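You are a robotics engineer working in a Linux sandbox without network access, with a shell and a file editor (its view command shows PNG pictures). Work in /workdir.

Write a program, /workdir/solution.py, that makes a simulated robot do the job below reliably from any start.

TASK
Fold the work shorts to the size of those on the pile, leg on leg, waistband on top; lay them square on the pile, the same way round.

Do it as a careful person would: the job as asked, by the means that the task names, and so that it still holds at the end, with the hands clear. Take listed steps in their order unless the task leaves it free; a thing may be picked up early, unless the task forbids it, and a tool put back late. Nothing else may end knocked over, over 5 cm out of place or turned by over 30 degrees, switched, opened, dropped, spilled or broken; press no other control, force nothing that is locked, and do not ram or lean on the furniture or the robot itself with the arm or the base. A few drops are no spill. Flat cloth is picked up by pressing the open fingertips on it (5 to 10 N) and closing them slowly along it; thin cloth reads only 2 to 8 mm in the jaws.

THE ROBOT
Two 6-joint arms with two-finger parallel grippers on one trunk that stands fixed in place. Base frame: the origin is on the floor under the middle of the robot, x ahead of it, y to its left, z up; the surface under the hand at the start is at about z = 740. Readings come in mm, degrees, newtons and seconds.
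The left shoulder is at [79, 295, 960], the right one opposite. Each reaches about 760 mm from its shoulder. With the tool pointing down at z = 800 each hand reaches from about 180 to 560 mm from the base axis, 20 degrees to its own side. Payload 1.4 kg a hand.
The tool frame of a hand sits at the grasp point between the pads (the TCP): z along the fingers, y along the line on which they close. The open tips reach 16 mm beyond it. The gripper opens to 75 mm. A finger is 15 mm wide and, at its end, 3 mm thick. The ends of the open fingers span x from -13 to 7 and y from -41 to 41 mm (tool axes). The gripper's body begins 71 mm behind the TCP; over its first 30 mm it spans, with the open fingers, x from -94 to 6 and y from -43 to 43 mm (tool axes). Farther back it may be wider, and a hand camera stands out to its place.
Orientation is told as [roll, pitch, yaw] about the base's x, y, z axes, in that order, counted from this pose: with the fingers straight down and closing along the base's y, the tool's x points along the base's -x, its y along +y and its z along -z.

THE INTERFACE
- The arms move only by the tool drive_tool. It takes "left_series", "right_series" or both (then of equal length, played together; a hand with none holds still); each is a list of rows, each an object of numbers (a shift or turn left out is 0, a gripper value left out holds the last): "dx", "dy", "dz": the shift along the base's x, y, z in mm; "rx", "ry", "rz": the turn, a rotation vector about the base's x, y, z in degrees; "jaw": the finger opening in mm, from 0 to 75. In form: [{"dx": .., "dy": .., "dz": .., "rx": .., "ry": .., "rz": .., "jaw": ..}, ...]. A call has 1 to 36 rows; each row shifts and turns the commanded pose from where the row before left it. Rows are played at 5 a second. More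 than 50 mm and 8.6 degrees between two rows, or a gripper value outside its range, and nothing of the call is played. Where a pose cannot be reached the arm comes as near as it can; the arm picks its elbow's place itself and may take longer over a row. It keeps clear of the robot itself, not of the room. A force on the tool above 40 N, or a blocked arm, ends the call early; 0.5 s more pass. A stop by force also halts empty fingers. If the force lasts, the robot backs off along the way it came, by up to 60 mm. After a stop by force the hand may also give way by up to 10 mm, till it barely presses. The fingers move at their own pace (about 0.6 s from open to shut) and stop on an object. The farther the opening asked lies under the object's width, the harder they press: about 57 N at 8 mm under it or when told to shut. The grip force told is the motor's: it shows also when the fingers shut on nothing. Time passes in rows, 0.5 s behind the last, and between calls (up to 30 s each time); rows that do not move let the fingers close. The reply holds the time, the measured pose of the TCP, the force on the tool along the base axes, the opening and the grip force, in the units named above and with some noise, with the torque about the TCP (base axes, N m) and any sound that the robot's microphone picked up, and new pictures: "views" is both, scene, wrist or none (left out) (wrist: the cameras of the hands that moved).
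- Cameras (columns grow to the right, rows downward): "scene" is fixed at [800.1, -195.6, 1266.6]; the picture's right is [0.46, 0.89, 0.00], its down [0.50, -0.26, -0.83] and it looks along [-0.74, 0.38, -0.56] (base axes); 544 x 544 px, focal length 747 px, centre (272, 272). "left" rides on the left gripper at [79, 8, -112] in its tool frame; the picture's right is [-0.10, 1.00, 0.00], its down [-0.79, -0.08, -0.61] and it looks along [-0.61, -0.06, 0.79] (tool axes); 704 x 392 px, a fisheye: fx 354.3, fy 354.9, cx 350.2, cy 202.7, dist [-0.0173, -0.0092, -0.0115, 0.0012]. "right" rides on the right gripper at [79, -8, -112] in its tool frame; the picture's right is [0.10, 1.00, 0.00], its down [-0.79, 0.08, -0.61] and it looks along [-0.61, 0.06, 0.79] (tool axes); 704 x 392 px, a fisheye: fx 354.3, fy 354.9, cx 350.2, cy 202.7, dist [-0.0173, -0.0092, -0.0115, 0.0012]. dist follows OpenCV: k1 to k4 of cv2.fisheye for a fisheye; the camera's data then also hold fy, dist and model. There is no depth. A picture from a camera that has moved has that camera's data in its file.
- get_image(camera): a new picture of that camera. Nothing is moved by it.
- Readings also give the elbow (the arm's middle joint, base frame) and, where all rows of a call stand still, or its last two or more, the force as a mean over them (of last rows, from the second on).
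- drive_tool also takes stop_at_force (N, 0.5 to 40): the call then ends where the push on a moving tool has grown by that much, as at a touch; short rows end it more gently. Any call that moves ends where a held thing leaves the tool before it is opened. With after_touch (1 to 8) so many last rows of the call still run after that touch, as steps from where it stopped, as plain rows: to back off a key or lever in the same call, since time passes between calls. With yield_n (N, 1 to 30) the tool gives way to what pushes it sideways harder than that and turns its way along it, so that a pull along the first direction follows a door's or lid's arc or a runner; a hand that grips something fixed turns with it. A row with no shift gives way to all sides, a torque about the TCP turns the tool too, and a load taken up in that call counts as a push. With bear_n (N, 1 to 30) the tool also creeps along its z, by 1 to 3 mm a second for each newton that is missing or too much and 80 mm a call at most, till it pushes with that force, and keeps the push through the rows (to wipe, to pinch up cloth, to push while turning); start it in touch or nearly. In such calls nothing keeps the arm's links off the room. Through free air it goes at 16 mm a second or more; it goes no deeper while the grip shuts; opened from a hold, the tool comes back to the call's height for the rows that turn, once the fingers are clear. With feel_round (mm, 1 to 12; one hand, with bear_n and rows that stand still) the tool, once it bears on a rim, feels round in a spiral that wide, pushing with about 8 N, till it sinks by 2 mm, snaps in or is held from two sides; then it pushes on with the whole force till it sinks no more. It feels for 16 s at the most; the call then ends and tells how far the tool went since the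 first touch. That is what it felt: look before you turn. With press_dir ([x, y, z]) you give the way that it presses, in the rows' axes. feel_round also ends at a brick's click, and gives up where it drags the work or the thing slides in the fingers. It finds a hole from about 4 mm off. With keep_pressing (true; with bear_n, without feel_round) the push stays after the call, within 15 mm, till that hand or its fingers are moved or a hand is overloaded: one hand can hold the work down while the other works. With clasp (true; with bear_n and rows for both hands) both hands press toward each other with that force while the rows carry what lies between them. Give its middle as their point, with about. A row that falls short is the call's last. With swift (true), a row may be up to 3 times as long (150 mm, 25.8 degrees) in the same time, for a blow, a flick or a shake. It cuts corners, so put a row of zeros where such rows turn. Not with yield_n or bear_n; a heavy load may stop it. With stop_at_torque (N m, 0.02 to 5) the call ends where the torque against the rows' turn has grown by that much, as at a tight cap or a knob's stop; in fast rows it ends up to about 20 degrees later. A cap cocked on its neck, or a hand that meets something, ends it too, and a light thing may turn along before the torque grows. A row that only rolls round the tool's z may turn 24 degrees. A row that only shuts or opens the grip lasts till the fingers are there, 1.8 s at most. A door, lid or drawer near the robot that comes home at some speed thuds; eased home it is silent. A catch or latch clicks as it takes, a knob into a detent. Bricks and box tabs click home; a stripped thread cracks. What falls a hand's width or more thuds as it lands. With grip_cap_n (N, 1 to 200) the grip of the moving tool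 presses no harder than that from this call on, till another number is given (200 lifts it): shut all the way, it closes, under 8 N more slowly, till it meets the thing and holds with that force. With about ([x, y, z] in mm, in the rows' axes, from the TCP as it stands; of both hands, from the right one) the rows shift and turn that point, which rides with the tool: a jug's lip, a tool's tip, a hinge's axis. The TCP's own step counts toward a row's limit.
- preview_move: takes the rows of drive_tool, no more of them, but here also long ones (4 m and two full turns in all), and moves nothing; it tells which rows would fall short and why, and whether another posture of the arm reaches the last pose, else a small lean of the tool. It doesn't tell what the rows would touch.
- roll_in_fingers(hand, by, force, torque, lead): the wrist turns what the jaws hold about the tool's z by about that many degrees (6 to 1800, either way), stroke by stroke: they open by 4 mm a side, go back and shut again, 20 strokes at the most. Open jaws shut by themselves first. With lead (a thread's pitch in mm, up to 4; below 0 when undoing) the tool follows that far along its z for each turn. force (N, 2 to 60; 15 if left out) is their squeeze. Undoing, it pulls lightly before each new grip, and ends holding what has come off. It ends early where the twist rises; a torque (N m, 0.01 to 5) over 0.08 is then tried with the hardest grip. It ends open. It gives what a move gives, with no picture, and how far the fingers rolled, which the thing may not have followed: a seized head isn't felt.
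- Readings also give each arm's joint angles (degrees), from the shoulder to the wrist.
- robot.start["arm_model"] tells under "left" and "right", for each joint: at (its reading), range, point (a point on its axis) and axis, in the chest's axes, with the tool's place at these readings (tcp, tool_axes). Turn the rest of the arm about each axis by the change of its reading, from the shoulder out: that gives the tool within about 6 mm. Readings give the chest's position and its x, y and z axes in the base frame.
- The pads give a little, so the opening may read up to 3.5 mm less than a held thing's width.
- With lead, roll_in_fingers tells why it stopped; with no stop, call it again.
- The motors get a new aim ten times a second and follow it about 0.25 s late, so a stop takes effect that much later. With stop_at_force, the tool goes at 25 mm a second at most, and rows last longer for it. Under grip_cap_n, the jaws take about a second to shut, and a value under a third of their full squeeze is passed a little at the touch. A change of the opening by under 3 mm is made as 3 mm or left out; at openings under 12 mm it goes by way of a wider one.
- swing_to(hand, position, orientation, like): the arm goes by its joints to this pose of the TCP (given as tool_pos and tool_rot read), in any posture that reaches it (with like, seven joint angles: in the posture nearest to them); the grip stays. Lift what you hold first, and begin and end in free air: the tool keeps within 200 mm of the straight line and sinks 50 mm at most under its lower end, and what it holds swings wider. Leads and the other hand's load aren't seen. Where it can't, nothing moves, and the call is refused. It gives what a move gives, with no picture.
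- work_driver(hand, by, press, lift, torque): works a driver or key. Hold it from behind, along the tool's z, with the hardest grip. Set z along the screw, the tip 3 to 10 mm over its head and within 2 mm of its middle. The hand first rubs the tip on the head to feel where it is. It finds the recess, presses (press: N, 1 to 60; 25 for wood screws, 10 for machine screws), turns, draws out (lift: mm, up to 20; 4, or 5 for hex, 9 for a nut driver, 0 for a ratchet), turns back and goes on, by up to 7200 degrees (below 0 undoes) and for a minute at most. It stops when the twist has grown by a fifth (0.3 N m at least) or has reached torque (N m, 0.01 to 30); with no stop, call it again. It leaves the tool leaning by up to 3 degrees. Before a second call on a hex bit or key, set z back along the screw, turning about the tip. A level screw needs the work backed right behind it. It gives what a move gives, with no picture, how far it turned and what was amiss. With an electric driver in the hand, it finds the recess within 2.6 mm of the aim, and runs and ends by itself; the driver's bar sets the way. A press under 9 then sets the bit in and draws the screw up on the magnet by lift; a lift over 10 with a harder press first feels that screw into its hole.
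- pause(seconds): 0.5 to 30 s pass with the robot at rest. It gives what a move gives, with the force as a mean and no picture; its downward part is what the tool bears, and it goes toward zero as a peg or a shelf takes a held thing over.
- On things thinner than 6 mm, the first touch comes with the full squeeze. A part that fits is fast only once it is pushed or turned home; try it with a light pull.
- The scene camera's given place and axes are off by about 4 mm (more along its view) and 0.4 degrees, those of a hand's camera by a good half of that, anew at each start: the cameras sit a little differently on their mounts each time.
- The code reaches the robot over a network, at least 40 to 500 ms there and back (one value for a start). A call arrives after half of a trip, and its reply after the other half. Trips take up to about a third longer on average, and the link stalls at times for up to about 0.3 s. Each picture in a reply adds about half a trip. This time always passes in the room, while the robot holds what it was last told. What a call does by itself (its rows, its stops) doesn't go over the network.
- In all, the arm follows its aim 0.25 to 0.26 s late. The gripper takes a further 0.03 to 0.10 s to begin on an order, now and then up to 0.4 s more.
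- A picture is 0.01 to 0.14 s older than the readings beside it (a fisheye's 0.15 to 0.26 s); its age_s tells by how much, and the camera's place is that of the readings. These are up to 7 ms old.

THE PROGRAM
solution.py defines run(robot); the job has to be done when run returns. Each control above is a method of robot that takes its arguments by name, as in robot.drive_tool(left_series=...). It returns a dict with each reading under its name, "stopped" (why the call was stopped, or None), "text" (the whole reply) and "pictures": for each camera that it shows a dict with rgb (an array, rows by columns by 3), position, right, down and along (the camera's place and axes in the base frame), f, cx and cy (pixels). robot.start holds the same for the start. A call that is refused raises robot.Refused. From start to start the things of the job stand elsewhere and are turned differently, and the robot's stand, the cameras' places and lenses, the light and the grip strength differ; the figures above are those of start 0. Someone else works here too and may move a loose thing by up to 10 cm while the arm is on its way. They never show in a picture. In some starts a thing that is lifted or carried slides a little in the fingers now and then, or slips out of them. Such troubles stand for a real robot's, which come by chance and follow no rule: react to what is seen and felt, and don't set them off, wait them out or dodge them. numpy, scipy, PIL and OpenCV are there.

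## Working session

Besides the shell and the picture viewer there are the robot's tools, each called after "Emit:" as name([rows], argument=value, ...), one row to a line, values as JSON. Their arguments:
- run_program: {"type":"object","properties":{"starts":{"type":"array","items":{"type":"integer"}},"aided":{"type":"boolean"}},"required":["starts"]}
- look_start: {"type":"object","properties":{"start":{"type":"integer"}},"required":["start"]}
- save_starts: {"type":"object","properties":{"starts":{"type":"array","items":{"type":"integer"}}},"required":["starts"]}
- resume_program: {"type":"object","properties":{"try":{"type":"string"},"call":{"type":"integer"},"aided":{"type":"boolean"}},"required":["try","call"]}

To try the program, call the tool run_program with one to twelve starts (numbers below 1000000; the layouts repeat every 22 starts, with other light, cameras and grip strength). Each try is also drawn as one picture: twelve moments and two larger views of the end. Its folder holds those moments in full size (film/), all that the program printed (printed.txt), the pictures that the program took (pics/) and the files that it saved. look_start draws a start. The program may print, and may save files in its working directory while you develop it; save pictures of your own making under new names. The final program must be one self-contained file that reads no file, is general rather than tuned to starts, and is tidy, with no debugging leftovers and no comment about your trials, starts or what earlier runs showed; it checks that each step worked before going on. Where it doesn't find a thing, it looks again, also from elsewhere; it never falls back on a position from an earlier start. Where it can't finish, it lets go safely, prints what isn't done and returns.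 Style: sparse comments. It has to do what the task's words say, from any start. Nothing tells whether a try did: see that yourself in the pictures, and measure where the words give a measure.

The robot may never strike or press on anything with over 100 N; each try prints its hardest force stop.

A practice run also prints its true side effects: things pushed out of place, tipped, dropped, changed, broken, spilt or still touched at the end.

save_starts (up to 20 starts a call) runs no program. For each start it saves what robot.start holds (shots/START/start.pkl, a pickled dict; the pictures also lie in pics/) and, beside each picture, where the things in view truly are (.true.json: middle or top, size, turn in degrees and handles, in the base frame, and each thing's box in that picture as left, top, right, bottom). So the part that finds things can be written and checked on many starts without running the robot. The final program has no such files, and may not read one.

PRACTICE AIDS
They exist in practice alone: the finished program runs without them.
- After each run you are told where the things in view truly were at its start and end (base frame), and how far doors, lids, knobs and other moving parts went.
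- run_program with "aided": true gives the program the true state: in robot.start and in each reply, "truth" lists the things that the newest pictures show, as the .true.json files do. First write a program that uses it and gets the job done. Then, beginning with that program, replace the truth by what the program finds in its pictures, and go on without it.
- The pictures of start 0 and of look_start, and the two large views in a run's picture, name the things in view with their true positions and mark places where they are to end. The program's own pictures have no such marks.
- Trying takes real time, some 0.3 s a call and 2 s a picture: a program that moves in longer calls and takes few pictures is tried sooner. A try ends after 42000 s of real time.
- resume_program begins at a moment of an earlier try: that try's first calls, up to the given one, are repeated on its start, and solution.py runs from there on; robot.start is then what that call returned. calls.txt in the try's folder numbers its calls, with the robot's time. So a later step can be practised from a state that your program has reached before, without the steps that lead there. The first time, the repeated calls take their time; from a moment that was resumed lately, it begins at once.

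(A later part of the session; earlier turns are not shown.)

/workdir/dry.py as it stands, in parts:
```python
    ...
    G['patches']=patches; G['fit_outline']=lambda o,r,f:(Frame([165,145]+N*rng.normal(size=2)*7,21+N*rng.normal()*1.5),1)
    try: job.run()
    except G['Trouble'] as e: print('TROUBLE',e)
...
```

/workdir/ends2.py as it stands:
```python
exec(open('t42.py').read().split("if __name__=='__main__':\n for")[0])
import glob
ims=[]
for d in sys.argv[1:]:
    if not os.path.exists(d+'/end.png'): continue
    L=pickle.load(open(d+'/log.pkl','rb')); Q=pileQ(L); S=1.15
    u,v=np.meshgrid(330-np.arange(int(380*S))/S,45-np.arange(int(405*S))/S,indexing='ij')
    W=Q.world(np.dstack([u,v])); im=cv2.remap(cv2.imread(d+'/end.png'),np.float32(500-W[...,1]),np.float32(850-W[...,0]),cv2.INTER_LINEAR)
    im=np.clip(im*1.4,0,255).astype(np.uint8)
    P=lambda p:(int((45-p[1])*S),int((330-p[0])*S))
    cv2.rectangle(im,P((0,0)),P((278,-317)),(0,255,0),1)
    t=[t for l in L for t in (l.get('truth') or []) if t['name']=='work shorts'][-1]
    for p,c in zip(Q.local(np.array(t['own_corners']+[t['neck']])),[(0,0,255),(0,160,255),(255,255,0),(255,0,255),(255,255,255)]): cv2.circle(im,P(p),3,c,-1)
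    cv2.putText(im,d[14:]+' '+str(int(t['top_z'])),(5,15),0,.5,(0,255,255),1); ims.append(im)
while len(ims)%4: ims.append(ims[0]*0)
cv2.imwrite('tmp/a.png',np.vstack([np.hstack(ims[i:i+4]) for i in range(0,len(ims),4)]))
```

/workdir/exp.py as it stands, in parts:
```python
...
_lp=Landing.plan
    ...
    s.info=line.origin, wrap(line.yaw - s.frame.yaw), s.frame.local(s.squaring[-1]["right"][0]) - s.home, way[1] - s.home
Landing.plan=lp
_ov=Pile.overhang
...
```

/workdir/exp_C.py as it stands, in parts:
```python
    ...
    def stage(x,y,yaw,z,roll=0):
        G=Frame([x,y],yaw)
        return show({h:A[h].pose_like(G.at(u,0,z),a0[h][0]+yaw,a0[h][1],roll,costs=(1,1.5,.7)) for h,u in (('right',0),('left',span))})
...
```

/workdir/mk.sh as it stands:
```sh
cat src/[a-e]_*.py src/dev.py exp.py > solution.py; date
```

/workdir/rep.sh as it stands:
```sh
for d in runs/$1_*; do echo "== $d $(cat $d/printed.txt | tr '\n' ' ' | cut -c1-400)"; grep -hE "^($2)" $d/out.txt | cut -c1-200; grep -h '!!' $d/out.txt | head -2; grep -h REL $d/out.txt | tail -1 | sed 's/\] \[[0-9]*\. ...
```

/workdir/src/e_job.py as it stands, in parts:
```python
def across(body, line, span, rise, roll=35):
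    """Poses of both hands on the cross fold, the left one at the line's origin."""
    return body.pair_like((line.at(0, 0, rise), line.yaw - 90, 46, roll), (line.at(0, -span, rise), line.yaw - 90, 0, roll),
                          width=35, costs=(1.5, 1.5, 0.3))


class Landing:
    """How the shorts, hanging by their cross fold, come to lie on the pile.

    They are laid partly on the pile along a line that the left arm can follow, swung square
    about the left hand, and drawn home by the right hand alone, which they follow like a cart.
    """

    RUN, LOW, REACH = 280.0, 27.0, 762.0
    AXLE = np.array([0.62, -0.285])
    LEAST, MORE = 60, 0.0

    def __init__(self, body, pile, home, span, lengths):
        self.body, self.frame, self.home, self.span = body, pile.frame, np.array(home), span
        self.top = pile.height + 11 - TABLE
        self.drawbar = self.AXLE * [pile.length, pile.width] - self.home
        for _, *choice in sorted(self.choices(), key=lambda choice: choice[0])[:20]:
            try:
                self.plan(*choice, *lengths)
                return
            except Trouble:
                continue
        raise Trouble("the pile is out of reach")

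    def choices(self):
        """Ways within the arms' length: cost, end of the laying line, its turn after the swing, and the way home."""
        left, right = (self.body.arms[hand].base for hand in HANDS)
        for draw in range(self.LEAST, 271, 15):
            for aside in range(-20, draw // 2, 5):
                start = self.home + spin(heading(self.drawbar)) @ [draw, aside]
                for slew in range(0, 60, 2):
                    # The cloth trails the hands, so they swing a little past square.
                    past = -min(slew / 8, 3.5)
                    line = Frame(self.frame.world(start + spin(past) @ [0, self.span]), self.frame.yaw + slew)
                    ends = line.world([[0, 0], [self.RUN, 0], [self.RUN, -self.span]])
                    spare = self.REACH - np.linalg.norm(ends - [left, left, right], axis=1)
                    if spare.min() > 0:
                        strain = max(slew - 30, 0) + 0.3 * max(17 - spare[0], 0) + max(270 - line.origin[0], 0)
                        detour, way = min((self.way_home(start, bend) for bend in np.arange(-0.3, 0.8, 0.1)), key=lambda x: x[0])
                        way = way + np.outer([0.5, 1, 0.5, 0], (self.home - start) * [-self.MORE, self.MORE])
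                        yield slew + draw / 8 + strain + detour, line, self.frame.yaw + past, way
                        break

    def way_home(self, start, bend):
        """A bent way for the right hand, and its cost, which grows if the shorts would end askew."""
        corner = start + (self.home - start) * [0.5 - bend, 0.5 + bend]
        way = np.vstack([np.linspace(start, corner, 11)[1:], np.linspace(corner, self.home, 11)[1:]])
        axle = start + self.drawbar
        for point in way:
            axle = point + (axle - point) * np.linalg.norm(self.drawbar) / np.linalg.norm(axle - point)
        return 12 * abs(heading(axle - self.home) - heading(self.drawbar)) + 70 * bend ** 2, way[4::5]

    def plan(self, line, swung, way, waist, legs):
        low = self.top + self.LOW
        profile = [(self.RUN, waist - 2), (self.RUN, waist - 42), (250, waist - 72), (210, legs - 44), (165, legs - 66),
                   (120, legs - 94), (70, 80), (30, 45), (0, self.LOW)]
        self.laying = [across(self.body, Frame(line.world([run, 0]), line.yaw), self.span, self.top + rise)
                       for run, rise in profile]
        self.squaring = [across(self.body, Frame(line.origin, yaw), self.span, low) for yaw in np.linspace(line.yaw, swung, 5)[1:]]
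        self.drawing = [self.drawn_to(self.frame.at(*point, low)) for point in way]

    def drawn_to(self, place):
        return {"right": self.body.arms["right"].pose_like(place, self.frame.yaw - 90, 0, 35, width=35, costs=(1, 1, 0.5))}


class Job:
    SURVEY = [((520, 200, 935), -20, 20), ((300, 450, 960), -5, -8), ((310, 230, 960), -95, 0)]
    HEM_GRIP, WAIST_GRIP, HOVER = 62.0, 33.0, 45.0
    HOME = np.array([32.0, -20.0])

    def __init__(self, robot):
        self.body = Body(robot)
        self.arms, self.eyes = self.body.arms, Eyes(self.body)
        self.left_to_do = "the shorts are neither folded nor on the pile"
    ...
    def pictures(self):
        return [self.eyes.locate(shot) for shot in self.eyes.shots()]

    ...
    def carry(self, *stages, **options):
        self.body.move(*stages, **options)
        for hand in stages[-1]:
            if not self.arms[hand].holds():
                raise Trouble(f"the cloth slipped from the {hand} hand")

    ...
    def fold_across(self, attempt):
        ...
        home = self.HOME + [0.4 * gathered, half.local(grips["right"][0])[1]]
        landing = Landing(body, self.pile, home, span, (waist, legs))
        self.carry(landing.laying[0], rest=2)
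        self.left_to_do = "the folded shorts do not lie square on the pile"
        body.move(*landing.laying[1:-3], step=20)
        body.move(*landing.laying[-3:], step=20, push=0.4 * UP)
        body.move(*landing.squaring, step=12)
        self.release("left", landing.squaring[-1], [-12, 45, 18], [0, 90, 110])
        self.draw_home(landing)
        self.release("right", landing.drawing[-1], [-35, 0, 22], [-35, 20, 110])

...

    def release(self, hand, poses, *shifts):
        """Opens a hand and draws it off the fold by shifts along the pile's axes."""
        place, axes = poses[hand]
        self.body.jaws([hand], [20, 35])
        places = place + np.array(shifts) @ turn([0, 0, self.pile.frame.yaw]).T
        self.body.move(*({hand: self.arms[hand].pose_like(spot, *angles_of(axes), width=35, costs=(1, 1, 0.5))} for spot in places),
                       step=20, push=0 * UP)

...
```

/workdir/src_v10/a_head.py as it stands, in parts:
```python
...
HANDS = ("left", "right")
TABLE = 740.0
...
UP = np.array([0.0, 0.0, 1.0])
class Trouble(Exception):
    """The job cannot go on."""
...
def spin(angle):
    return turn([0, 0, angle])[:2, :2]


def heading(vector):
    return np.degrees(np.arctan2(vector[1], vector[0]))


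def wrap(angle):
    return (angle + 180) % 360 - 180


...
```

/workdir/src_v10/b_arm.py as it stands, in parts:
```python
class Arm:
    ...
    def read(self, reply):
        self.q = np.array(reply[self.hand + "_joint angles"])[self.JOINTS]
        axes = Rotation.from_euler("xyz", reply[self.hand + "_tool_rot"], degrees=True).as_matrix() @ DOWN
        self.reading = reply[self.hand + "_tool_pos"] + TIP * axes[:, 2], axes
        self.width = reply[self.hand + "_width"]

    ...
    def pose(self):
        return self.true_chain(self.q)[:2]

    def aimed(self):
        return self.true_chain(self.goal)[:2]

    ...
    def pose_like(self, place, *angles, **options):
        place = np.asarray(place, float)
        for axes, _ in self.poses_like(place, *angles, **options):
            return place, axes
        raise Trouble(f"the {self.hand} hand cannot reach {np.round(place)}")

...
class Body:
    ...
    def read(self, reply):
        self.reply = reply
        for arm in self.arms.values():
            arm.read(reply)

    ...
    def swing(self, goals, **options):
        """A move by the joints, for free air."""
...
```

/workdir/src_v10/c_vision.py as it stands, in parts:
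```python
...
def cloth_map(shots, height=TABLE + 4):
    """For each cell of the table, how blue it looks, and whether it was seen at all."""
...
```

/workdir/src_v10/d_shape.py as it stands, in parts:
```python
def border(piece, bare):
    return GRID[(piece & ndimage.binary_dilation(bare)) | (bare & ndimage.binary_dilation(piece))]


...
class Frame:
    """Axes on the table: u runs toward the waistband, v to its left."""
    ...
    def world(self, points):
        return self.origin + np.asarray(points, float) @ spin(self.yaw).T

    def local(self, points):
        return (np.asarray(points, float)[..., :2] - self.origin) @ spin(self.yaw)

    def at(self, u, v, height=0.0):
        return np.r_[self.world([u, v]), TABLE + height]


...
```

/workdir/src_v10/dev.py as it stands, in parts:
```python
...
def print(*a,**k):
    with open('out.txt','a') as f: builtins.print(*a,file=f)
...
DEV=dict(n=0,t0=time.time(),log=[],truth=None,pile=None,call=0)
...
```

```bash
cd /workdir && cp src_v10/e_job.py src/e_job.py && python3 - <<'E'
def sub(f,a,b):
    s=open(f).read(); assert s.count(a)==1,(f,a); open(f,'w').write(s.replace(a,b))
def between(f,a,b,new):
    s=open(f).read(); i=s.index(a); k=s.index(b,i); open(f,'w').write(s[:i]+new+s[k:])
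j='src/e_job.py'
between(j,"    RUN, LOW, REACH","class Job:",'''    RUN, LOW, REACH = 280.0, 27.0, 762.0
    AXLE = np.array([0.62, -0.285])
    LEAST = 90

    def __init__(self, body, pile, home, span, lengths):
        self.body, self.frame, self.home, self.span = body, pile.frame, np.array(home), span
        self.top = pile.height + 11 - TABLE
        self.drawbar = self.AXLE * [pile.length, pile.width] - self.home
        self.corners = np.array([[pile.length - 7, -3], [0, 0], [0, -pile.width], [lengths[1], -pile.width]]) - self.home
        for _, *choice in sorted(self.choices(), key=lambda choice: choice[0])[:20]:
            with suppress(Trouble):
                self.plan(*choice, *lengths)
                return
        raise Trouble("the pile is out of reach")

    def choices(self):
        """Ways within the arms' length: cost, end of the laying line, its turn after the swing, start of the draw."""
        left, right = (self.body.arms[hand].base for hand in HANDS)
        for draw in range(self.LEAST, 271, 15):
            for aside in range(-20, draw // 2, 5):
                start = self.home + spin(heading(self.drawbar)) @ [draw, aside]
                for slew in range(0, 60, 2):
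                    # The cloth trails the hands, so they swing a little past square.
                    past = -min(slew / 8, 3.5)
                    line = Frame(self.frame.world(start + spin(past) @ [0, self.span]), self.frame.yaw + slew)
                    ends = line.world([[0, 0], [self.RUN, 0], [self.RUN, -self.span]])
                    spare = self.REACH - np.linalg.norm(ends - [left, left, right], axis=1)
                    if spare.min() > 0:
                        strain = max(slew - 30, 0) + 0.3 * max(17 - spare[0], 0) + max(270 - line.origin[0], 0)
                        detour = 5 * (self.trailed(0, start, self.home) * (110 / draw) ** 1.3) ** 2
                        yield slew + draw / 8 + strain + detour, line, self.frame.yaw + past, start
                        break

    def plan(self, line, swung, start, waist, legs):
        profile = [(self.RUN, waist - 2), (self.RUN, waist - 42), (250, waist - 72), (210, legs - 44), (165, legs - 66),
                   (120, legs - 94), (70, 80), (30, 45), (0, self.LOW)]
        self.laying = [across(self.body, Frame(line.world([run, 0]), line.yaw), self.span, self.top + rise)
                       for run, rise in profile]
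        self.squaring = [across(self.body, Frame(line.origin, yaw), self.span, self.top + self.LOW)
                         for yaw in np.linspace(line.yaw, swung, 5)[1:]]
        self.start = start
        self.drawn_to(self.home)

    def drawn_to(self, point):
        place = self.frame.at(*point, self.top + self.LOW)
        return {"right": self.body.arms["right"].pose_like(place, self.frame.yaw - 90, 0, 35, width=35, costs=(1, 1, 0.5))}

    def lookout(self):
        """A pose in which the left camera looks down along the centre seam."""
        arm = self.body.arms["left"]
        out = self.frame.world([230, -100]) - arm.base
        place = np.r_[arm.base + out * min(685 / np.linalg.norm(out), 1), TABLE + 345]
        return {"left": arm.pose_like(place, heading(out) + 122, -24, -60)}

    def trailed(self, skew, *points):
        """How far askew the shorts lie once the hand has passed these points."""
        axle = points[0] + spin(skew) @ self.drawbar
        for point in np.linspace(points[:-1], points[1:], 11, axis=1).reshape(-1, 2):
            axle = point + (axle - point) * np.linalg.norm(self.drawbar) / np.linalg.norm(axle - point)
        return heading(axle - points[-1]) - heading(self.drawbar)

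    def skew_seen(self, shots, hand, skew):
        """Corrects the reckoned skew by the waistband's free corner, which droops where it overhangs the pile."""
        diagonal = spin(skew) @ self.corners[0]
        overhang = np.maximum(hand + diagonal - self.home - self.corners[0], 0)
        blue, seen = cloth_map(shots, TABLE + max(self.top + 14 - overhang @ overhang / 100, 9))
        rim = self.frame.local(border(blue > 0, seen & (blue <= 0))) - hand
        rim = rim[np.linalg.norm(rim - diagonal, axis=1) < 70]
        if len(rim) < 40:
            return skew
        out = rim @ diagonal / np.linalg.norm(diagonal)
        return skew + 0.75 * (heading(rim[out > out.max() - 8].mean(axis=0)) - heading(diagonal))

    def way_home(self, hand, skew):
        """Turning point and end of the way on which the corners of the shorts come nearest to the pile's."""
        along, side = spin(heading(self.drawbar)).T
        left = max((hand - self.home) @ along, 0)

        def way(x):
            end = self.home + x[1] * side
            return (hand + end) / 2 + x[0] * left * side, end

        def misses(x):
            via, end = way(x)
            corners = Frame(end - self.home, self.trailed(skew, hand, via, end)).world(self.corners)
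            return np.r_[(corners - self.corners).ravel(), 8 * x[0]]

        limits = np.array([0.5, 14])
        return way(least_squares(misses, limits / 10, bounds=(-limits, limits), x_scale=limits).x)


''')
between(j,"        self.draw_home(landing)\n","    def release(",'''        self.release("right", self.draw_home(landing), [-35, 0, 22], [-35, 20, 110])

    def draw_home(self, landing):
        """Steers the shorts onto the pile under the left camera; gives the right hand's last pose."""
        arm, frame = self.arms["right"], self.pile.frame
        lookout, hand, skew = landing.lookout(), landing.start, 0.0
        for _ in range(6):
            self.body.swing(lookout, jaw=14, views="wrist", rest=1)
            before, hand = hand, frame.local(arm.pose()[0])
            skew = landing.skew_seen(self.pictures(), hand, landing.trailed(skew, before, hand))
            via, end = landing.way_home(hand, skew)
            if np.linalg.norm(end - hand) < 36:
                break
            self.pull(landing.drawn_to(via))
        self.pull(landing.drawn_to(end))
        for _ in range(2):
            short = end - frame.local(arm.pose()[0])
            if np.linalg.norm(short) > 4:
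                self.carry(landing.drawn_to(frame.local(arm.aimed()[0]) + 0.8 * np.clip(short, -15, 15)))
        return landing.drawn_to(end)

    def pull(self, stage):
        way = stage["right"][0] - self.arms["right"].aimed()[0]
        self.carry(stage, step=12, push=way / max(np.linalg.norm(way), 1) + 0.4 * UP)

''')
e='exp_main.py'
between(e,"def lp(","Landing.plan=lp",'''def lp(s,line,swung,start,*a):
    _lp(s,line,swung,start,*a); DEV['plan']=s
    s.info=line.origin, wrap(line.yaw - s.frame.yaw), start - s.home, *(np.array(s.way_home(start,0)) - s.home)
_ss=Landing.skew_seen
def ss(s,shots,hand,skew):
    r=_ss(s,shots,hand,skew); t=''
    if DEV['truth'] and DEV['pile']:
        T=DEV['truth']; c=Frame(s.frame.world(hand),DEV['pile']['yaw']+90).local(np.array(T['own_corners']+[T['neck']]))
        t=np.array([heading(c[:2].mean(0))+18.5,heading(c[2:4].mean(0))-15.5,heading(c[4])-46.5]); t=np.r_[t@[.25,.35,.4],t]
    print('WATCH',DEV['call'],hand-s.home,'reckoned %.1f seen %.1f now %.1f'%(skew,skew+(r-skew)/.75,r),'true',t,*(np.array(s.way_home(hand,r))-s.home)); return r
Landing.skew_seen=ss
''')
s=open('dry.py').read()
s=s.replace("    try: job.run()","""    _lp=G['Landing'].plan
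    def lp(s,line,swung,start,*a):
        _lp(s,line,swung,start,*a); W['plan']=s; s.info=line.origin,line.yaw-s.frame.yaw,start-s.home,*(np.array(s.way_home(start,0))-s.home)
    G['Landing'].plan=lp; G['Landing'].skew_seen=lambda s,sh,h,k:k+W.pop('skew',0)+N*rng.normal(); W['skew']=float(os.environ.get('SK',0))
    try: job.run()""").replace("p=None","p=W.get('plan')")
open('dry.py','w').write(s)
E
cp exp_main.py exp.py; V=1 SK=5 python3 dry.py 14 | tail -17;  python3 dry.py $(seq 0 21)
```

```text
  play 9 fold_across:1145/persist:859 gap 114 120 clear 52 wall 129 202 l [ 408. -326.  799.][-67.  55.  35.] r [ 512. -503.  799.][-59.   0.  35.]
  play 12 fold_across:1146/persist:859 gap 96 100 clear 54 wall 125 202 l [ 408. -326.  799.][-93.  46.  35.] r [ 397. -532.  799.][-93.   0.  35.]
  play 9 release:1178/fold_across:1147 gap 115 181 clear 79 wall 461 633 l [ 407. -236.  909.][-93.  46.  35.]
  play 21 draw_home:1155/fold_across:1148 gap 137 143 clear 133 wall 484 703 l [ 411. -288. 1085.][ 63. -24. -60.]
  play 7 carry:1011/pull:1171 gap 146 171 clear 99 wall 61 151 r [ 399. -610.  799.][-89.   0.  35.]
  play 1 draw_home:1155/fold_across:1148 gap 171 171 clear 279 wall 489 712 l [ 411. -288. 1085.][ 63. -24. -60.]
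  play 4 carry:1011/pull:1171 gap 173 180 clear 99 wall 51 143 r [ 360. -618.  799.][-89.   0.  35.]
  play 1 draw_home:1155/fold_across:1148 gap 180 180 clear 279 wall 489 712 l [ 411. -288. 1085.][ 63. -24. -60.]
  play 2 carry:1011/pull:1171 gap 180 180 clear 99 wall 54 147 r [ 341. -621.  799.][-89.   3.  35.]
  play 1 draw_home:1155/fold_across:1148 gap 180 180 clear 279 wall 489 712 l [ 411. -288. 1085.][ 63. -24. -60.]
  play 2 carry:1011/pull:1171 gap 182 185 clear 99 wall 52 146 r [ 321. -625.  799.][-89.   3.  35.]
  play 8 release:1178/fold_across:1148 gap 170 170 clear 99 wall 50 143 r [ 286. -605.  909.][-89.   3.  35.]
  play 15 inspect:1182/run:854 gap 187 485 clear 154 wall 512 725 l [400. 150. 960.][-30.  10.  -0.]
  play 7 look:874/look_at_pile:887 gap 427 427 clear 159 wall 78 167 r [ 426. -405.  990.][-94. -22.  12.]
  play 5 look:874/look_at_pile:887 gap 461 484 clear 239 wall 68 145 r [ 426. -575.  990.][-98. -13.  24.]
  play 14 inspect:1184/run:854 gap 220 220 clear 94 wall 102 176 r [ 330. -200.  990.][-0.  3. -0.]
START 14 [190. -20.] (426, -531, -88) [ 408. -326.] 30.0 [77. 92.] [38. 46.] [-0.  0.]
START 0 [190.  80.] (331, -448, -99) [ 323. -261.] 16.0 [58. 69.] [29. 35.] [-0.  0.]
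START 1 [240. -70.] (464, -594, -81) [ 449. -339.] 32.0 [111. 142.] [65. 63.] [-0.  0.]
START 2 [190. -20.] (338, -514, -86) [ 287. -334.] 10.0 [58. 69.] [29. 35.] [ 0. -0.]
START 3 [190. -20.] (446, -542, -95) [ 431. -357.] 46.0 [58. 69.] [29. 35.] [ 0. -0.]
START 4 [190. -20.] (412, -527, -80) [ 345. -353.] 16.0 [58. 69.] [29. 35.] [-0.  0.]
START 5 [190. -20.] (372, -531, -76) [ 295. -350.] 4.0 [67. 81.] [34. 40.] [-0.  0.]
START 6 [190.  80.] (320, -429, -90) [ 276. -245.] 0.0 [58. 69.] [29. 35.] [ 0. -0.]
START 7 [190. -20.] (433, -532, -96) [ 421. -347.] 44.0 [58. 69.] [29. 35.] [ 0. -0.]
START 8 [190. -20.] (372, -511, -86) [ 323. -331.] 16.0 [58. 69.] [29. 35.] [0. 0.]
START 9 [240. -70.] (437, -601, -93) [ 467. -342.] 48.0 [103. 148.] [80. 50.] [-0.  0.]
START 10 [190. -20.] (422, -550, -102) [ 428. -365.] 54.0 [58. 69.] [29. 35.] [-0.  0.]
START 11 [190. -70.] (457, -582, -79) [ 425. -341.] 26.0 [102. 130.] [61. 56.] [-0.  0.]
START 12 [190.  80.] (361, -455, -94) [ 337. -270.] 16.0 [57. 69.] [29. 35.] [-0.  0.]
START 13 [190. -20.] (429, -529, -85) [ 391. -338.] 26.0 [67. 81.] [34. 40.] [ 0. -0.]
START 14 [190. -20.] (426, -531, -88) [ 408. -326.] 30.0 [77. 92.] [38. 46.] [-0.  0.]
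START 15 [190. -20.] (315, -536, -96) [ 302. -351.] 26.0 [57. 69.] [29. 35.] [-0.  0.]
START 16 [190. -20.] (318, -520, -86) [ 283. -316.] 6.0 [77. 92.] [38. 46.] [-0.  0.]
START 17 [240.  30.] (410, -508, -93) [ 388. -324.] 32.0 [58. 69.] [29. 35.] [-0.  0.]
START 18 [190. -70.] (374, -576, -91) [ 346. -393.] 34.0 [58. 69.] [29. 35.] [-0.  0.]
START 19 [190. -20.] (350, -551, -106) [ 369. -367.] 48.0 [57. 69.] [29. 35.] [0. 0.]
START 20 [190. -20.] (405, -562, -92) [ 380. -378.] 38.0 [58. 69.] [29. 35.] [ 0. -0.]
START 21 [190. -20.] (396, -558, -82) [ 338. -382.] 22.0 [58. 69.] [29. 35.] [-0.  0.]
```

```bash
cd /workdir && (SK=9 N=1 python3 dry.py $(seq 0 21) | grep -E 'gap|wall|clear|far|TROUBLE' | cut -c1-220 > tmp/d1.txt & SK=-9 N=1 python3 dry.py $(seq 22 43) | grep -E 'gap|wall|clear|far|TROUBLE' | cut -c1-220 > tmp/d2.txt; wait); cat tmp/d1.txt tmp/d2.txt; sh mk.sh
```

```text
START 9 [238. -70.] (437, -601, -93) [ 478. -334.] 50.0 [113. 160.] [83. 58.] [-0.  0.] gap (44, 'carry:1011/fold_across:1142')
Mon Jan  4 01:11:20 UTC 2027
```

Emit:
run_program(starts=[352,353,354,355,356,357,360,361,362,363,364,373], aided=true)

```text
start 352: the program ran to its end; ended at 212 s after 71 calls; force stops 0; side effects: none; picture: runs/043_start352/film.png
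truly, at the start (base frame, mm): work shorts middle [428.0, 80.0, 743.0], its own corners (two of the hem, then the upper outer ends) [[190.0, 397.0, 747.0], [190.0, -237.0, 746.0], [670.0, -118.0, 747.0], [669.0, 275.0, 751.0]], the middle of its top edge [670.0, 80.0, 742.0], 100% lying open; folded work shorts middle [331.0, -448.0, 764.0], turned -99.0 degrees; folded work shorts middle [338.0, -442.0, 748.0], turned -102.0 degrees
truly, at the end (base frame, mm): work shorts middle [320.0, -423.0, 781.0], its own corners (two of the hem, then the upper outer ends) [[382.0, -604.0, 781.0], [360.0, -609.0, 773.0], [457.0, -502.0, 792.0], [453.0, -497.0, 777.0]], the middle of its top edge [482.0, -311.0, 783.0], 31% lying open; folded work shorts middle [331.0, -448.0, 764.0], turned -99.0 degrees; folded work shorts middle [337.0, -443.0, 748.0], turned -102.0 degrees

start 353: the program ran to its end; ended at 283 s after 92 calls; force stops 0; side effects: none; picture: runs/043_start353/film.png
truly, at the start (base frame, mm): work shorts middle [478.0, -70.0, 743.0], its own corners (two of the hem, then the upper outer ends) [[240.0, 247.0, 747.0], [240.0, -387.0, 746.0], [720.0, -268.0, 747.0], [719.0, 125.0, 751.0]], the middle of its top edge [720.0, -70.0, 742.0], 100% lying open; folded work shorts middle [464.0, -594.0, 764.0], turned -81.0 degrees; folded work shorts middle [469.0, -587.0, 748.0], turned -84.0 degrees
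truly, at the end (base frame, mm): work shorts middle [442.0, -583.0, 782.0], its own corners (two of the hem, then the upper outer ends) [[521.0, -758.0, 765.0], [510.0, -742.0, 773.0], [595.0, -609.0, 794.0], [608.0, -609.0, 777.0]], the middle of its top edge [577.0, -434.0, 776.0], 31% lying open

start 354: the program ran to its end; ended at 208 s after 72 calls; force stops 0; side effects: none; picture: runs/043_start354/film.png
truly, at the start (base frame, mm): work shorts middle [428.0, -20.0, 743.0], its own corners (two of the hem, then the upper outer ends) [[190.0, 297.0, 747.0], [190.0, -337.0, 746.0], [670.0, -218.0, 747.0], [669.0, 175.0, 751.0]], the middle of its top edge [670.0, -20.0, 742.0], 100% lying open; folded work shorts middle [338.0, -514.0, 764.0], turned -86.0 degrees
truly, at the end (base frame, mm): work shorts middle [319.0, -496.0, 781.0], its own corners (two of the hem, then the upper outer ends) [[409.0, -668.0, 766.0], [387.0, -674.0, 771.0], [471.0, -525.0, 787.0], [465.0, -541.0, 778.0]], the middle of its top edge [448.0, -355.0, 774.0], 31% lying open; folded work shorts middle [338.0, -514.0, 764.0], turned -86.0 degrees; folded work shorts middle [343.0, -507.0, 748.0], turned -88.0 degrees

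start 355: the program ran to its end; ended at 228 s after 73 calls; force stops 0; side effects: none; picture: runs/043_start355/film.png
truly, at the start (base frame, mm): work shorts middle [428.0, -20.0, 743.0], its own corners (two of the hem, then the upper outer ends) [[190.0, 297.0, 747.0], [190.0, -337.0, 746.0], [670.0, -218.0, 747.0], [669.0, 175.0, 751.0]], the middle of its top edge [670.0, -20.0, 742.0], 100% lying open; folded work shorts middle [446.0, -542.0, 764.0], turned -95.0 degrees; folded work shorts middle [452.0, -537.0, 748.0], turned -98.0 degrees
truly, at the end (base frame, mm): work shorts middle [433.0, -518.0, 781.0], its own corners (two of the hem, then the upper outer ends) [[530.0, -683.0, 761.0], [494.0, -691.0, 770.0], [568.0, -580.0, 793.0], [565.0, -578.0, 778.0]], the middle of its top edge [574.0, -395.0, 779.0], 30% lying open; folded work shorts middle [446.0, -542.0, 764.0], turned -95.0 degrees; folded work shorts middle [452.0, -537.0, 748.0], turned -98.0 degrees

start 356: the program ran to its end; ended at 196 s after 71 calls; force stops 0; side effects: none; picture: runs/043_start356/film.png
truly, at the start (base frame, mm): work shorts middle [428.0, -20.0, 743.0], its own corners (two of the hem, then the upper outer ends) [[190.0, 297.0, 747.0], [190.0, -337.0, 746.0], [670.0, -218.0, 747.0], [669.0, 175.0, 751.0]], the middle of its top edge [670.0, -20.0, 742.0], 100% lying open; folded work shorts middle [412.0, -527.0, 764.0], turned -80.0 degrees; folded work shorts middle [416.0, -520.0, 748.0], turned -82.0 degrees
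truly, at the end (base frame, mm): work shorts middle [393.0, -516.0, 782.0], its own corners (two of the hem, then the upper outer ends) [[504.0, -681.0, 779.0], [489.0, -669.0, 773.0], [537.0, -535.0, 793.0], [548.0, -546.0, 778.0]], the middle of its top edge [509.0, -364.0, 775.0], 31% lying open; folded work shorts middle [411.0, -527.0, 764.0], turned -80.0 degrees; folded work shorts middle [416.0, -520.0, 748.0], turned -82.0 degrees

start 357: the program ran to its end; ended at 219 s after 72 calls; force stops 0; side effects: none; picture: runs/043_start357/film.png
truly, at the start (base frame, mm): work shorts middle [428.0, -20.0, 743.0], its own corners (two of the hem, then the upper outer ends) [[190.0, 297.0, 747.0], [190.0, -337.0, 746.0], [670.0, -218.0, 747.0], [669.0, 175.0, 751.0]], the middle of its top edge [670.0, -20.0, 742.0], 100% lying open; folded work shorts middle [372.0, -531.0, 764.0], turned -76.0 degrees; folded work shorts middle [376.0, -524.0, 748.0], turned -78.0 degrees
truly, at the end (base frame, mm): work shorts middle [355.0, -511.0, 781.0], its own corners (two of the hem, then the upper outer ends) [[476.0, -650.0, 768.0], [462.0, -656.0, 773.0], [508.0, -532.0, 797.0], [512.0, -531.0, 778.0]], the middle of its top edge [469.0, -352.0, 779.0], 30% lying open; folded work shorts middle [372.0, -532.0, 764.0], turned -76.0 degrees; folded work shorts middle [376.0, -524.0, 748.0], turned -78.0 degrees

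start 360: the program ran to its end; ended at 231 s after 71 calls; force stops 0; side effects: none; picture: runs/043_start360/film.png
truly, at the start (base frame, mm): work shorts middle [428.0, -20.0, 743.0], its own corners (two of the hem, then the upper outer ends) [[190.0, 297.0, 747.0], [190.0, -337.0, 746.0], [670.0, -218.0, 747.0], [669.0, 175.0, 751.0]], the middle of its top edge [670.0, -20.0, 742.0], 100% lying open; folded work shorts middle [372.0, -511.0, 764.0], turned -86.0 degrees; folded work shorts middle [378.0, -504.0, 748.0], turned -89.0 degrees
truly, at the end (base frame, mm): work shorts middle [356.0, -497.0, 781.0], its own corners (two of the hem, then the upper outer ends) [[452.0, -662.0, 768.0], [429.0, -674.0, 769.0], [507.0, -534.0, 794.0], [506.0, -530.0, 777.0]], the middle of its top edge [487.0, -352.0, 783.0], 31% lying open; folded work shorts middle [372.0, -511.0, 764.0], turned -86.0 degrees; folded work shorts middle [378.0, -505.0, 748.0], turned -89.0 degrees

start 361: the program ran to its end; ended at 250 s after 90 calls; force stops 0; side effects: none; picture: runs/043_start361/film.png
truly, at the start (base frame, mm): work shorts middle [478.0, -70.0, 743.0], its own corners (two of the hem, then the upper outer ends) [[240.0, 247.0, 747.0], [240.0, -387.0, 746.0], [720.0, -268.0, 747.0], [719.0, 125.0, 751.0]], the middle of its top edge [720.0, -70.0, 742.0], 100% lying open
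truly, at the end (base frame, mm): work shorts middle [426.0, -583.0, 782.0], its own corners (two of the hem, then the upper outer ends) [[497.0, -767.0, 778.0], [491.0, -750.0, 772.0], [565.0, -636.0, 796.0], [578.0, -630.0, 774.0]], the middle of its top edge [574.0, -448.0, 779.0], 31% lying open

start 362: the program ran to its end; ended at 225 s after 75 calls; force stops 0; side effects: none; picture: runs/043_start362/film.png
truly, at the start (base frame, mm): work shorts middle [428.0, -20.0, 743.0], its own corners (two of the hem, then the upper outer ends) [[190.0, 297.0, 747.0], [190.0, -337.0, 746.0], [670.0, -218.0, 747.0], [669.0, 175.0, 751.0]], the middle of its top edge [670.0, -20.0, 742.0], 100% lying open; folded work shorts middle [422.0, -550.0, 764.0], turned -102.0 degrees; folded work shorts middle [429.0, -545.0, 748.0], turned -105.0 degrees
truly, at the end (base frame, mm): work shorts middle [411.0, -521.0, 782.0], its own corners (two of the hem, then the upper outer ends) [[452.0, -719.0, 768.0], [440.0, -701.0, 773.0], [539.0, -602.0, 791.0], [533.0, -603.0, 776.0]], the middle of its top edge [574.0, -424.0, 776.0], 30% lying open; folded work shorts middle [422.0, -550.0, 764.0], turned -102.0 degrees; folded work shorts middle [429.0, -545.0, 748.0], turned -105.0 degrees

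start 363: the program ran to its end; ended at 246 s after 87 calls; force stops 0; side effects: none; picture: runs/043_start363/film.png
truly, at the start (base frame, mm): work shorts middle [428.0, -70.0, 743.0], its own corners (two of the hem, then the upper outer ends) [[190.0, 247.0, 747.0], [190.0, -387.0, 746.0], [670.0, -268.0, 747.0], [669.0, 125.0, 751.0]], the middle of its top edge [670.0, -70.0, 742.0], 100% lying open; folded work shorts middle [457.0, -582.0, 764.0], turned -79.0 degrees; folded work shorts middle [462.0, -575.0, 748.0], turned -82.0 degrees
truly, at the end (base frame, mm): work shorts middle [443.0, -565.0, 782.0], its own corners (two of the hem, then the upper outer ends) [[553.0, -721.0, 777.0], [529.0, -703.0, 773.0], [590.0, -590.0, 801.0], [603.0, -577.0, 775.0]], the middle of its top edge [562.0, -408.0, 788.0], 31% lying open

start 364: the program ran to its end; ended at 274 s after 89 calls; force stops 0; side effects: none; picture: runs/043_start364/film.png
truly, at the start (base frame, mm): work shorts middle [428.0, 80.0, 743.0], its own corners (two of the hem, then the upper outer ends) [[190.0, 397.0, 747.0], [190.0, -237.0, 746.0], [670.0, -118.0, 747.0], [669.0, 275.0, 751.0]], the middle of its top edge [670.0, 80.0, 742.0], 100% lying open; folded work shorts middle [361.0, -455.0, 764.0], turned -94.0 degrees; folded work shorts middle [367.0, -449.0, 748.0], turned -96.0 degrees
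truly, at the end (base frame, mm): work shorts middle [350.0, -430.0, 783.0], its own corners (two of the hem, then the upper outer ends) [[394.0, -611.0, 773.0], [360.0, -620.0, 770.0], [498.0, -493.0, 787.0], [511.0, -458.0, 775.0]], the middle of its top edge [501.0, -302.0, 799.0], 31% lying open; folded work shorts middle [360.0, -455.0, 764.0], turned -94.0 degrees; folded work shorts middle [367.0, -449.0, 748.0], turned -96.0 degrees

start 373: the program ran to its end; ended at 220 s after 71 calls; force stops 0; side effects: none; picture: runs/043_start373/film.png
truly, at the start (base frame, mm): work shorts middle [428.0, -20.0, 743.0], its own corners (two of the hem, then the upper outer ends) [[190.0, 297.0, 747.0], [190.0, -337.0, 746.0], [670.0, -218.0, 747.0], [669.0, 175.0, 751.0]], the middle of its top edge [670.0, -20.0, 742.0], 100% lying open; folded work shorts middle [396.0, -558.0, 764.0], turned -82.0 degrees; folded work shorts middle [401.0, -551.0, 748.0], turned -85.0 degrees
truly, at the end (base frame, mm): work shorts middle [376.0, -541.0, 782.0], its own corners (two of the hem, then the upper outer ends) [[505.0, -671.0, 775.0], [472.0, -704.0, 773.0], [528.0, -581.0, 788.0], [521.0, -556.0, 774.0]], the middle of its top edge [498.0, -400.0, 796.0], 31% lying open; folded work shorts middle [396.0, -558.0, 764.0], turned -82.0 degrees; folded work shorts middle [401.0, -551.0, 748.0], turned -85.0 degrees
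```

```bash
cd /workdir && sh rep.sh 043 'HALF|OUT|Not|Once|WATCH|The shorts s' && python3 ends2.py runs/043_*
```

```text
== runs/043_start352 
HALF [161.1 147.6] 21.1 1.0 [  3.  479.6] ([[-1, -303], [10, -319], [483, -186], [474, -182], [471, 3]], 762.0)
WATCH 59 [61.9 75.4] reckoned -0.1 seen 1.3 now 1.0 true [-0.8 -2.2 -1.5  0.7] [42.1 28.4] [-0.  0.]
WATCH 61 [43.8 32.6] reckoned 3.9 seen 4.7 now 4.5 true [3.7 3.6 2.9 4.6] [30.8  8.9] [-0.3  0.2]
WATCH 63 [33.1 10.8] reckoned 5.4 seen 6.3 now 6.1 true [4.6 4.2 3.7 5.7] [21.7  1.1] [-1.   0.9]
OUT [ 4.2 -0.9  1.8 -7.1] [ 323. -264.] 18.0 [57. 69.] [29. 35.] [-0.  0.] [  32.  -257.5]
REL [[214, -304], [193, -312], [272, -192], [267, -187], [267, 1]] 800.0 C [[-1, -282], [214, -304], [267, 1], [12, -5]
== runs/043_start353 
HALF [169.4 138.6] 22.0 1.0 [  0.7 476.1] ([[5, -314], [7, -306], [475, -182], [478, -186], [469, -5]], 763.0)
WATCH 73 [110.  152.7] reckoned -0.1 seen 0.6 now 0.4 true [-1.3 -5.2  0.1 -0.2] [76.3 59.1] [-0.  0.]
WATCH 75 [81.  64.2] reckoned 7.3 seen 10.5 now 9.7 true [ 8.6  6.2 10.   8.9] [62.9 14. ] [-0.1  0.1]
WATCH 77 [70.  23.6] reckoned 12.1 seen 11.3 now 11.5 true [ 9.6  7.2 11.3  9.6] [30.4 15.5] [ 0.1 -0.1]
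WATCH 79 [37.4 25.7] reckoned 4.0 seen 4.6 now 4.4 true [2.3 0.2 3.7 2.3] [27.4  5.8] [-0.5  0.4]
WATCH 81 [35.1 15.7] reckoned 5.4 seen 4.9 now 5.0 true [2.9 1.  4.2 2.9] [18.5  7.1] [-0.1  0.1]
WATCH 83 [27.2 17.2] reckoned 3.1 seen 2.7 now 2.8 true [ 0.8 -1.3  2.2  1. ] [12.7  9.3] [ 0.2 -0.1]
OUT [14.8  4.1  2.6  7. ] [ 439. -338.] 30.0 [105. 146.] [72. 57.] [-0.  0.] [  32. -260.]
REL [[170, -329], [161, -311], [266, -193], [279, -195], [276, -18]] 816.0 C [[20, -14], [0, -289], [170, -329], [275, -13]
== runs/043_start354 
HALF [165.5 150.5] 20.7 1.0 [  3.1 479.4] ([[2, -312], [8, -310], [483, -174], [468, -185], [465, -7]], 769.0)
WATCH 59 [60.3 77.2] reckoned -0.8 seen -0.4 now -0.5 true [-3.8 -9.  -2.2 -1.9] [34.8 34.7] [-0.  0.]
WATCH 61 [34.8 38.5] reckoned 0.8 seen 1.0 now 1.0 true [-1.3 -5.5 -0.1  0.2] [22.2 15.2] [-0.2  0.1]
WATCH 63 [23.2 19.3] reckoned 1.7 seen 3.3 now 2.9 true [-0.3 -4.7  0.6  1.6] [20.   2.7] [-1.6  1.3]
OUT [ 6.3 -5.2  2.7 -0.4] [ 285. -337.] 10.0 [58. 69.] [29. 35.] [-0.  0.] [  32.  -256.7]
REL [[199, -317], [177, -321], [271, -178], [264, -194], [260, -7]] 808.0 C [[10, -14], [5, -284], [199, -317], [259, 2]
== runs/043_start355 
HALF [163.  156.4] 19.2 1.0 [  2.6 476.7] ([[1, -310], [4, -316], [479, -184], [467, -185], [466, -3]], 765.0)
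WATCH 59 [60.3 78.7] reckoned -0.9 seen -0.8 now -0.8 true [-1.2  0.7 -2.3 -1.5] [33. 37.] [-0.  0.]
WATCH 61 [33.6 38.5] reckoned 0.5 seen 2.3 now 1.9 true [2.8 5.4 1.1 2.7] [36.2  3.3] [-0.7  0.5]
WATCH 63 [39.5  5. ] reckoned 8.1 seen 9.6 now 9.2 true [ 9.8 13.1  7.8  9.5] [29.3 -5.3] [-2.   1.6]
WATCH 65 [29.3 -1.8] reckoned 7.8 seen 8.2 now 8.1 true [ 8.4 11.6  6.4  8.1] [16.1 -2.1] [-2.5  2.1]
OUT [  3.9  -7.3   2.9 -14.3] [ 430. -359.] 46.0 [57. 70.] [29. 35.] [-0.  0.] [  32.  -259.4]
REL [[235, -291], [200, -302], [264, -185], [261, -183], [254, 0]] 801.0 C [[4, -275], [235, -291], [254, 0], [9, -8]
== runs/043_start356 
HALF [173.4 150.6] 20.7 0.99 [  5.3 477.7] ([[2, -312], [30, -318], [473, -185], [476, -189], [469, -10]], 775.0)
WATCH 59 [69.8 87.4] reckoned -0.2 seen -1.8 now -1.4 true [-3.9 -5.6 -3.7 -3.1] [24.3 52.3] [ 0. -0.]
WATCH 61 [24.5 54.5] reckoned -4.4 seen -4.4 now -4.4 true [-4.8 -6.2 -4.8 -4. ] [12.9 26.7] [-0.  0.]
WATCH 63 [14.9 31. ] reckoned -2.2 seen -1.4 now -1.6 true [-2.4 -3.1 -2.4 -1.9] [12.5 11.4] [-0.7  0.5]
OUT [ 4.  -4.2  0.1  7.7] [ 348. -347.] 16.0 [66. 82.] [33. 41.] [0. 0.] [  32.  -262.7]
REL [[204, -326], [191, -311], [262, -188], [271, -201], [264, -14]] 807.0 C [[15, -12], [8, -284], [204, -326], [264, -7]
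== runs/043_start357 
HALF [167.  149.6] 20.5 1.0 [  3.1 476.1] ([[7, -319], [3, -313], [478, -186], [473, -184], [464, 0]], 770.0)
WATCH 58 [70.5 83.3] reckoned 0.3 seen -4.1 now -3.0 true [-4.7 -3.4 -6.  -4.5] [ 5.9 66. ] [ 0.1 -0.1]
WATCH 60 [ 7.9 72.1] reckoned -12.0 seen -10.8 now -11.1 true [-10.7  -8.5 -12.  -11. ] [18.2 24.2] [-0.3  0.2]
WATCH 62 [23.  29.3] reckoned -0.2 seen -0.5 now -0.4 true [-0.5  1.5 -1.9 -0.5] [10.3 15.6] [ 0.1 -0.1]
WATCH 64 [12.  22.3] reckoned -1.4 seen -1.6 now -1.5 true [-1.4  1.2 -2.7 -1.9] [ 5.6 11.5] [ 0.2 -0.1]
OUT [  2.2   1.5   0.9 -16.6] [ 295. -351.] 4.0 [67. 81.] [34. 40.] [-0.  0.] [  32.  -255.7]
REL [[211, -298], [196, -300], [271, -191], [275, -191], [277, -7]] 810.0 C [[23, -1], [2, -270], [211, -298], [277, -7]
== runs/043_start360 
HALF [167.5 153. ] 19.3 1.0 [  2.9 481. ] ([[4, -311], [11, -315], [485, -181], [475, -182], [470, -1]], 769.0)
WATCH 58 [60.4 76.6] reckoned -0.6 seen 0.6 now 0.3 true [-1.4 -3.9 -0.9 -0.4] [41.1 29.3] [-0.  0.]
WATCH 60 [41.9 31.3] reckoned 3.7 seen 4.5 now 4.3 true [2.6 0.8 2.9 3.4] [30.5  7.7] [-0.3  0.3]
WATCH 62 [30.8  9.1] reckoned 5.2 seen 5.4 now 5.3 true [3.5 1.7 3.8 4.4] [17.2  3.1] [-0.5  0.4]
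OUT [ 5.2 -1.8 -0.2  1.3] [ 319. -337.] 16.0 [57. 69.] [29. 35.] [-0.  0.] [  32. -259.]
REL [[208, -314], [184, -325], [272, -190], [271, -186], [265, -7]] 810.0 C [[19, -15], [-2, -283], [208, -314], [265, -7]
== runs/043_start361 
HALF [159.6 139.9] 21.6 0.97 [  2.9 473.2] ([[0, -313], [7, -310], [465, -190], [474, -181], [466, -1]], 772.0)
WATCH 73 [114.5 167.6] reckoned -0.5 seen 1.1 now 0.7 true [-1.2 -5.1 -0.7  0.8] [89.3 57.8] [-0.  0.]
WATCH 75 [90.5 64.6] reckoned 10.1 seen 9.0 now 9.3 true [7.3 5.1 7.7 8.5] [40.2 36.4] [ 0. -0.]
WATCH 77 [41.2 47.1] reckoned 1.2 seen -0.2 now 0.1 true [-0.9 -2.9 -0.9  0.2] [12.9 29.8] [ 0.1 -0.1]
WATCH 79 [13.9 38.5] reckoned -3.8 seen -3.3 now -3.4 true [-3.9 -5.1 -4.1 -3.1] [11.7 15.4] [-0.4  0.3]
WATCH 81 [14.6 17.6] reckoned 0.3 seen 1.8 now 1.4 true [ 0.2 -1.3  0.3  1.2] [11.3  5.6] [-1.9  1.6]
OUT [-0.1  4.   2.1  1.9] [ 478. -335.] 48.0 [111. 161.] [83. 59.] [-0.  0.] [  32.  -259.5]
REL [[208, -320], [201, -303], [269, -185], [281, -179], [268, 3]] 813.0 C [[15, -287], [208, -320], [268, 3], [21, -22]
== runs/043_start362 
HALF [167.9 147.4] 20.8 1.0 [  3.9 479.7] ([[4, -320], [3, -312], [480, -188], [469, -189], [467, -9]], 771.0)
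WATCH 59 [64.6 91.2] reckoned -0.7 seen -0.1 now -0.3 true [-1.9 -4.1 -1.2 -1. ] [52.7 28.9] [-0.1  0. ]
WATCH 61 [54.1 32.1] reckoned 6.5 seen 7.8 now 7.5 true [7.2 6.5 7.5 7.4] [42.6  3.4] [-0.3  0.3]
WATCH 63 [43.8  6.6] reckoned 8.6 seen 10.4 now 10.0 true [8.7 8.  8.5 9.3] [33.7 -6.3] [-1.9  1.5]
WATCH 65 [34.5 -1.7] reckoned 9.0 seen 9.2 now 9.1 true [7.7 7.1 7.5 8.3] [20.4 -3.4] [-2.3  1.9]
WATCH 67 [19.9  3.4] reckoned 5.2 seen 5.7 now 5.6 true [3.9 2.7 3.8 4.7] [10.7  1.1] [-3.2  2.6]
OUT [ 5.8 -7.5  2.8 -4.1] [ 437. -357.] 54.0 [63. 84.] [47. 29.] [-0.  0.] [  32.  -260.3]
REL [[203, -317], [188, -302], [264, -185], [259, -187], [261, -3]] 812.0 C [[-6, -260], [203, -317], [263, 0], [16, -8]
== runs/043_start363 
HALF [167.  137.1] 21.5 1.0 [  4.1 476.5] ([[7, -306], [8, -305], [478, -181], [477, -178], [466, 5]], 776.0)
WATCH 73 [ 95.3 126.4] reckoned -0.6 seen -1.3 now -1.1 true [-1.7 -2.2 -1.4 -1.6] [56.7 55.6] [-0.  0.]
WATCH 75 [59.7 60.8] reckoned 2.4 seen 2.2 now 2.2 true [1.8 2.3 1.8 1.5] [28.8 31.3] [ 0. -0.]
WATCH 77 [31.1 35.9] reckoned 0.4 seen -0.1 now 0.1 true [-0.   0.5  0.  -0.3] [12.1 20.8] [ 0.1 -0.1]
WATCH 79 [13.3 28.7] reckoned -2.2 seen -2.8 now -2.6 true [-2.3 -1.1 -2.4 -3.1] [ 4.1 16.4] [ 0.4 -0.4]
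OUT [3.3 4.8 1.6 1.3] [ 416. -353.] 26.0 [ 92. 119.] [57. 50.] [-0.  0.] [  32. -257.]
REL [[207, -313], [187, -291], [268, -191], [283, -181], [275, -7]] 812.0 C [[19, -14], [13, -282], [207, -313], [275, -7]
== runs/043_start364 
HALF [171.2 155.8] 19.6 1.0 [  4.2 477. ] ([[-2, -310], [-1, -301], [473, -188], [474, -178], [467, 5]], 774.0)
Once more: the right hand missed some of the cloth.
HALF [159.2 145.9] 21.1 0.91 [ 14.4 466. ] ([[6, -306], [29, -309], [461, -191], [468, -176], [451, 3]], 780.0)
WATCH 76 [61.  74.4] reckoned 0.2 seen 3.2 now 2.5 true [  0.5 -11.4   4.2   4.7] [52.4 19.5] [-0.1  0.1]
WATCH 78 [53.5 19.6] reckoned 8.8 seen 10.7 now 10.2 true [ 9.5 -0.8 13.2 12.6] [45.4 -5.2] [-0.8  0.6]
WATCH 80 [46.8 -1.5] reckoned 11.3 seen 11.2 now 11.3 true [ 9.6 -0.4 13.6 12.5] [26.8 -3.5] [-0.8  0.6]
WATCH 82 [23.9  3.1] reckoned 5.3 seen 5.7 now 5.6 true [ 3.5 -7.2  7.2  6.9] [12.9  0.8] [-1.6  1.3]
OUT [15.7 13.8  7.1 -2.6] [ 344. -275.] 16.0 [57. 70.] [28. 35.] [-0.  0.] [  36.3 -255.9]
REL [[184, -311], [151, -323], [279, -186], [290, -150], [269, 4]] 817.0 C [[-11, -275], [184, -311], [270, 9], [43, -8]
== runs/043_start373 
HALF [158.8 125.2] 22.7 0.95 [  1.7 482.3] ([[-13, -280], [10, -306], [484, -188], [465, -182], [469, -4]], 764.0)
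WATCH 59 [59.5 75.4] reckoned -0.4 seen -4.9 now -3.8 true [-2.8  0.3 -3.2 -4.4] [-5.2 66.1] [ 0.1 -0.1]
WATCH 61 [-4.2 73.6] reckoned -14.3 seen -13.8 now -13.9 true [-10.3  -6.1 -11.  -12.2] [ 4.7 31.3] [-0.2  0.2]
WATCH 63 [ 8.6 34.5] reckoned -4.2 seen -2.7 now -3.1 true [-0.5  3.3 -1.2 -2.3] [12.9 10.2] [-1.3  1.1]
OUT [13.6 -5.5  1.1  2.3] [ 340. -384.] 22.0 [57. 70.] [28. 35.] [-0.  0.] [  32.  -261.6]
REL [[231, -285], [194, -313], [267, -199], [263, -173], [262, -16]] 804.0 C [[11, -9], [-2, -289], [231, -285], [263, -11]
```

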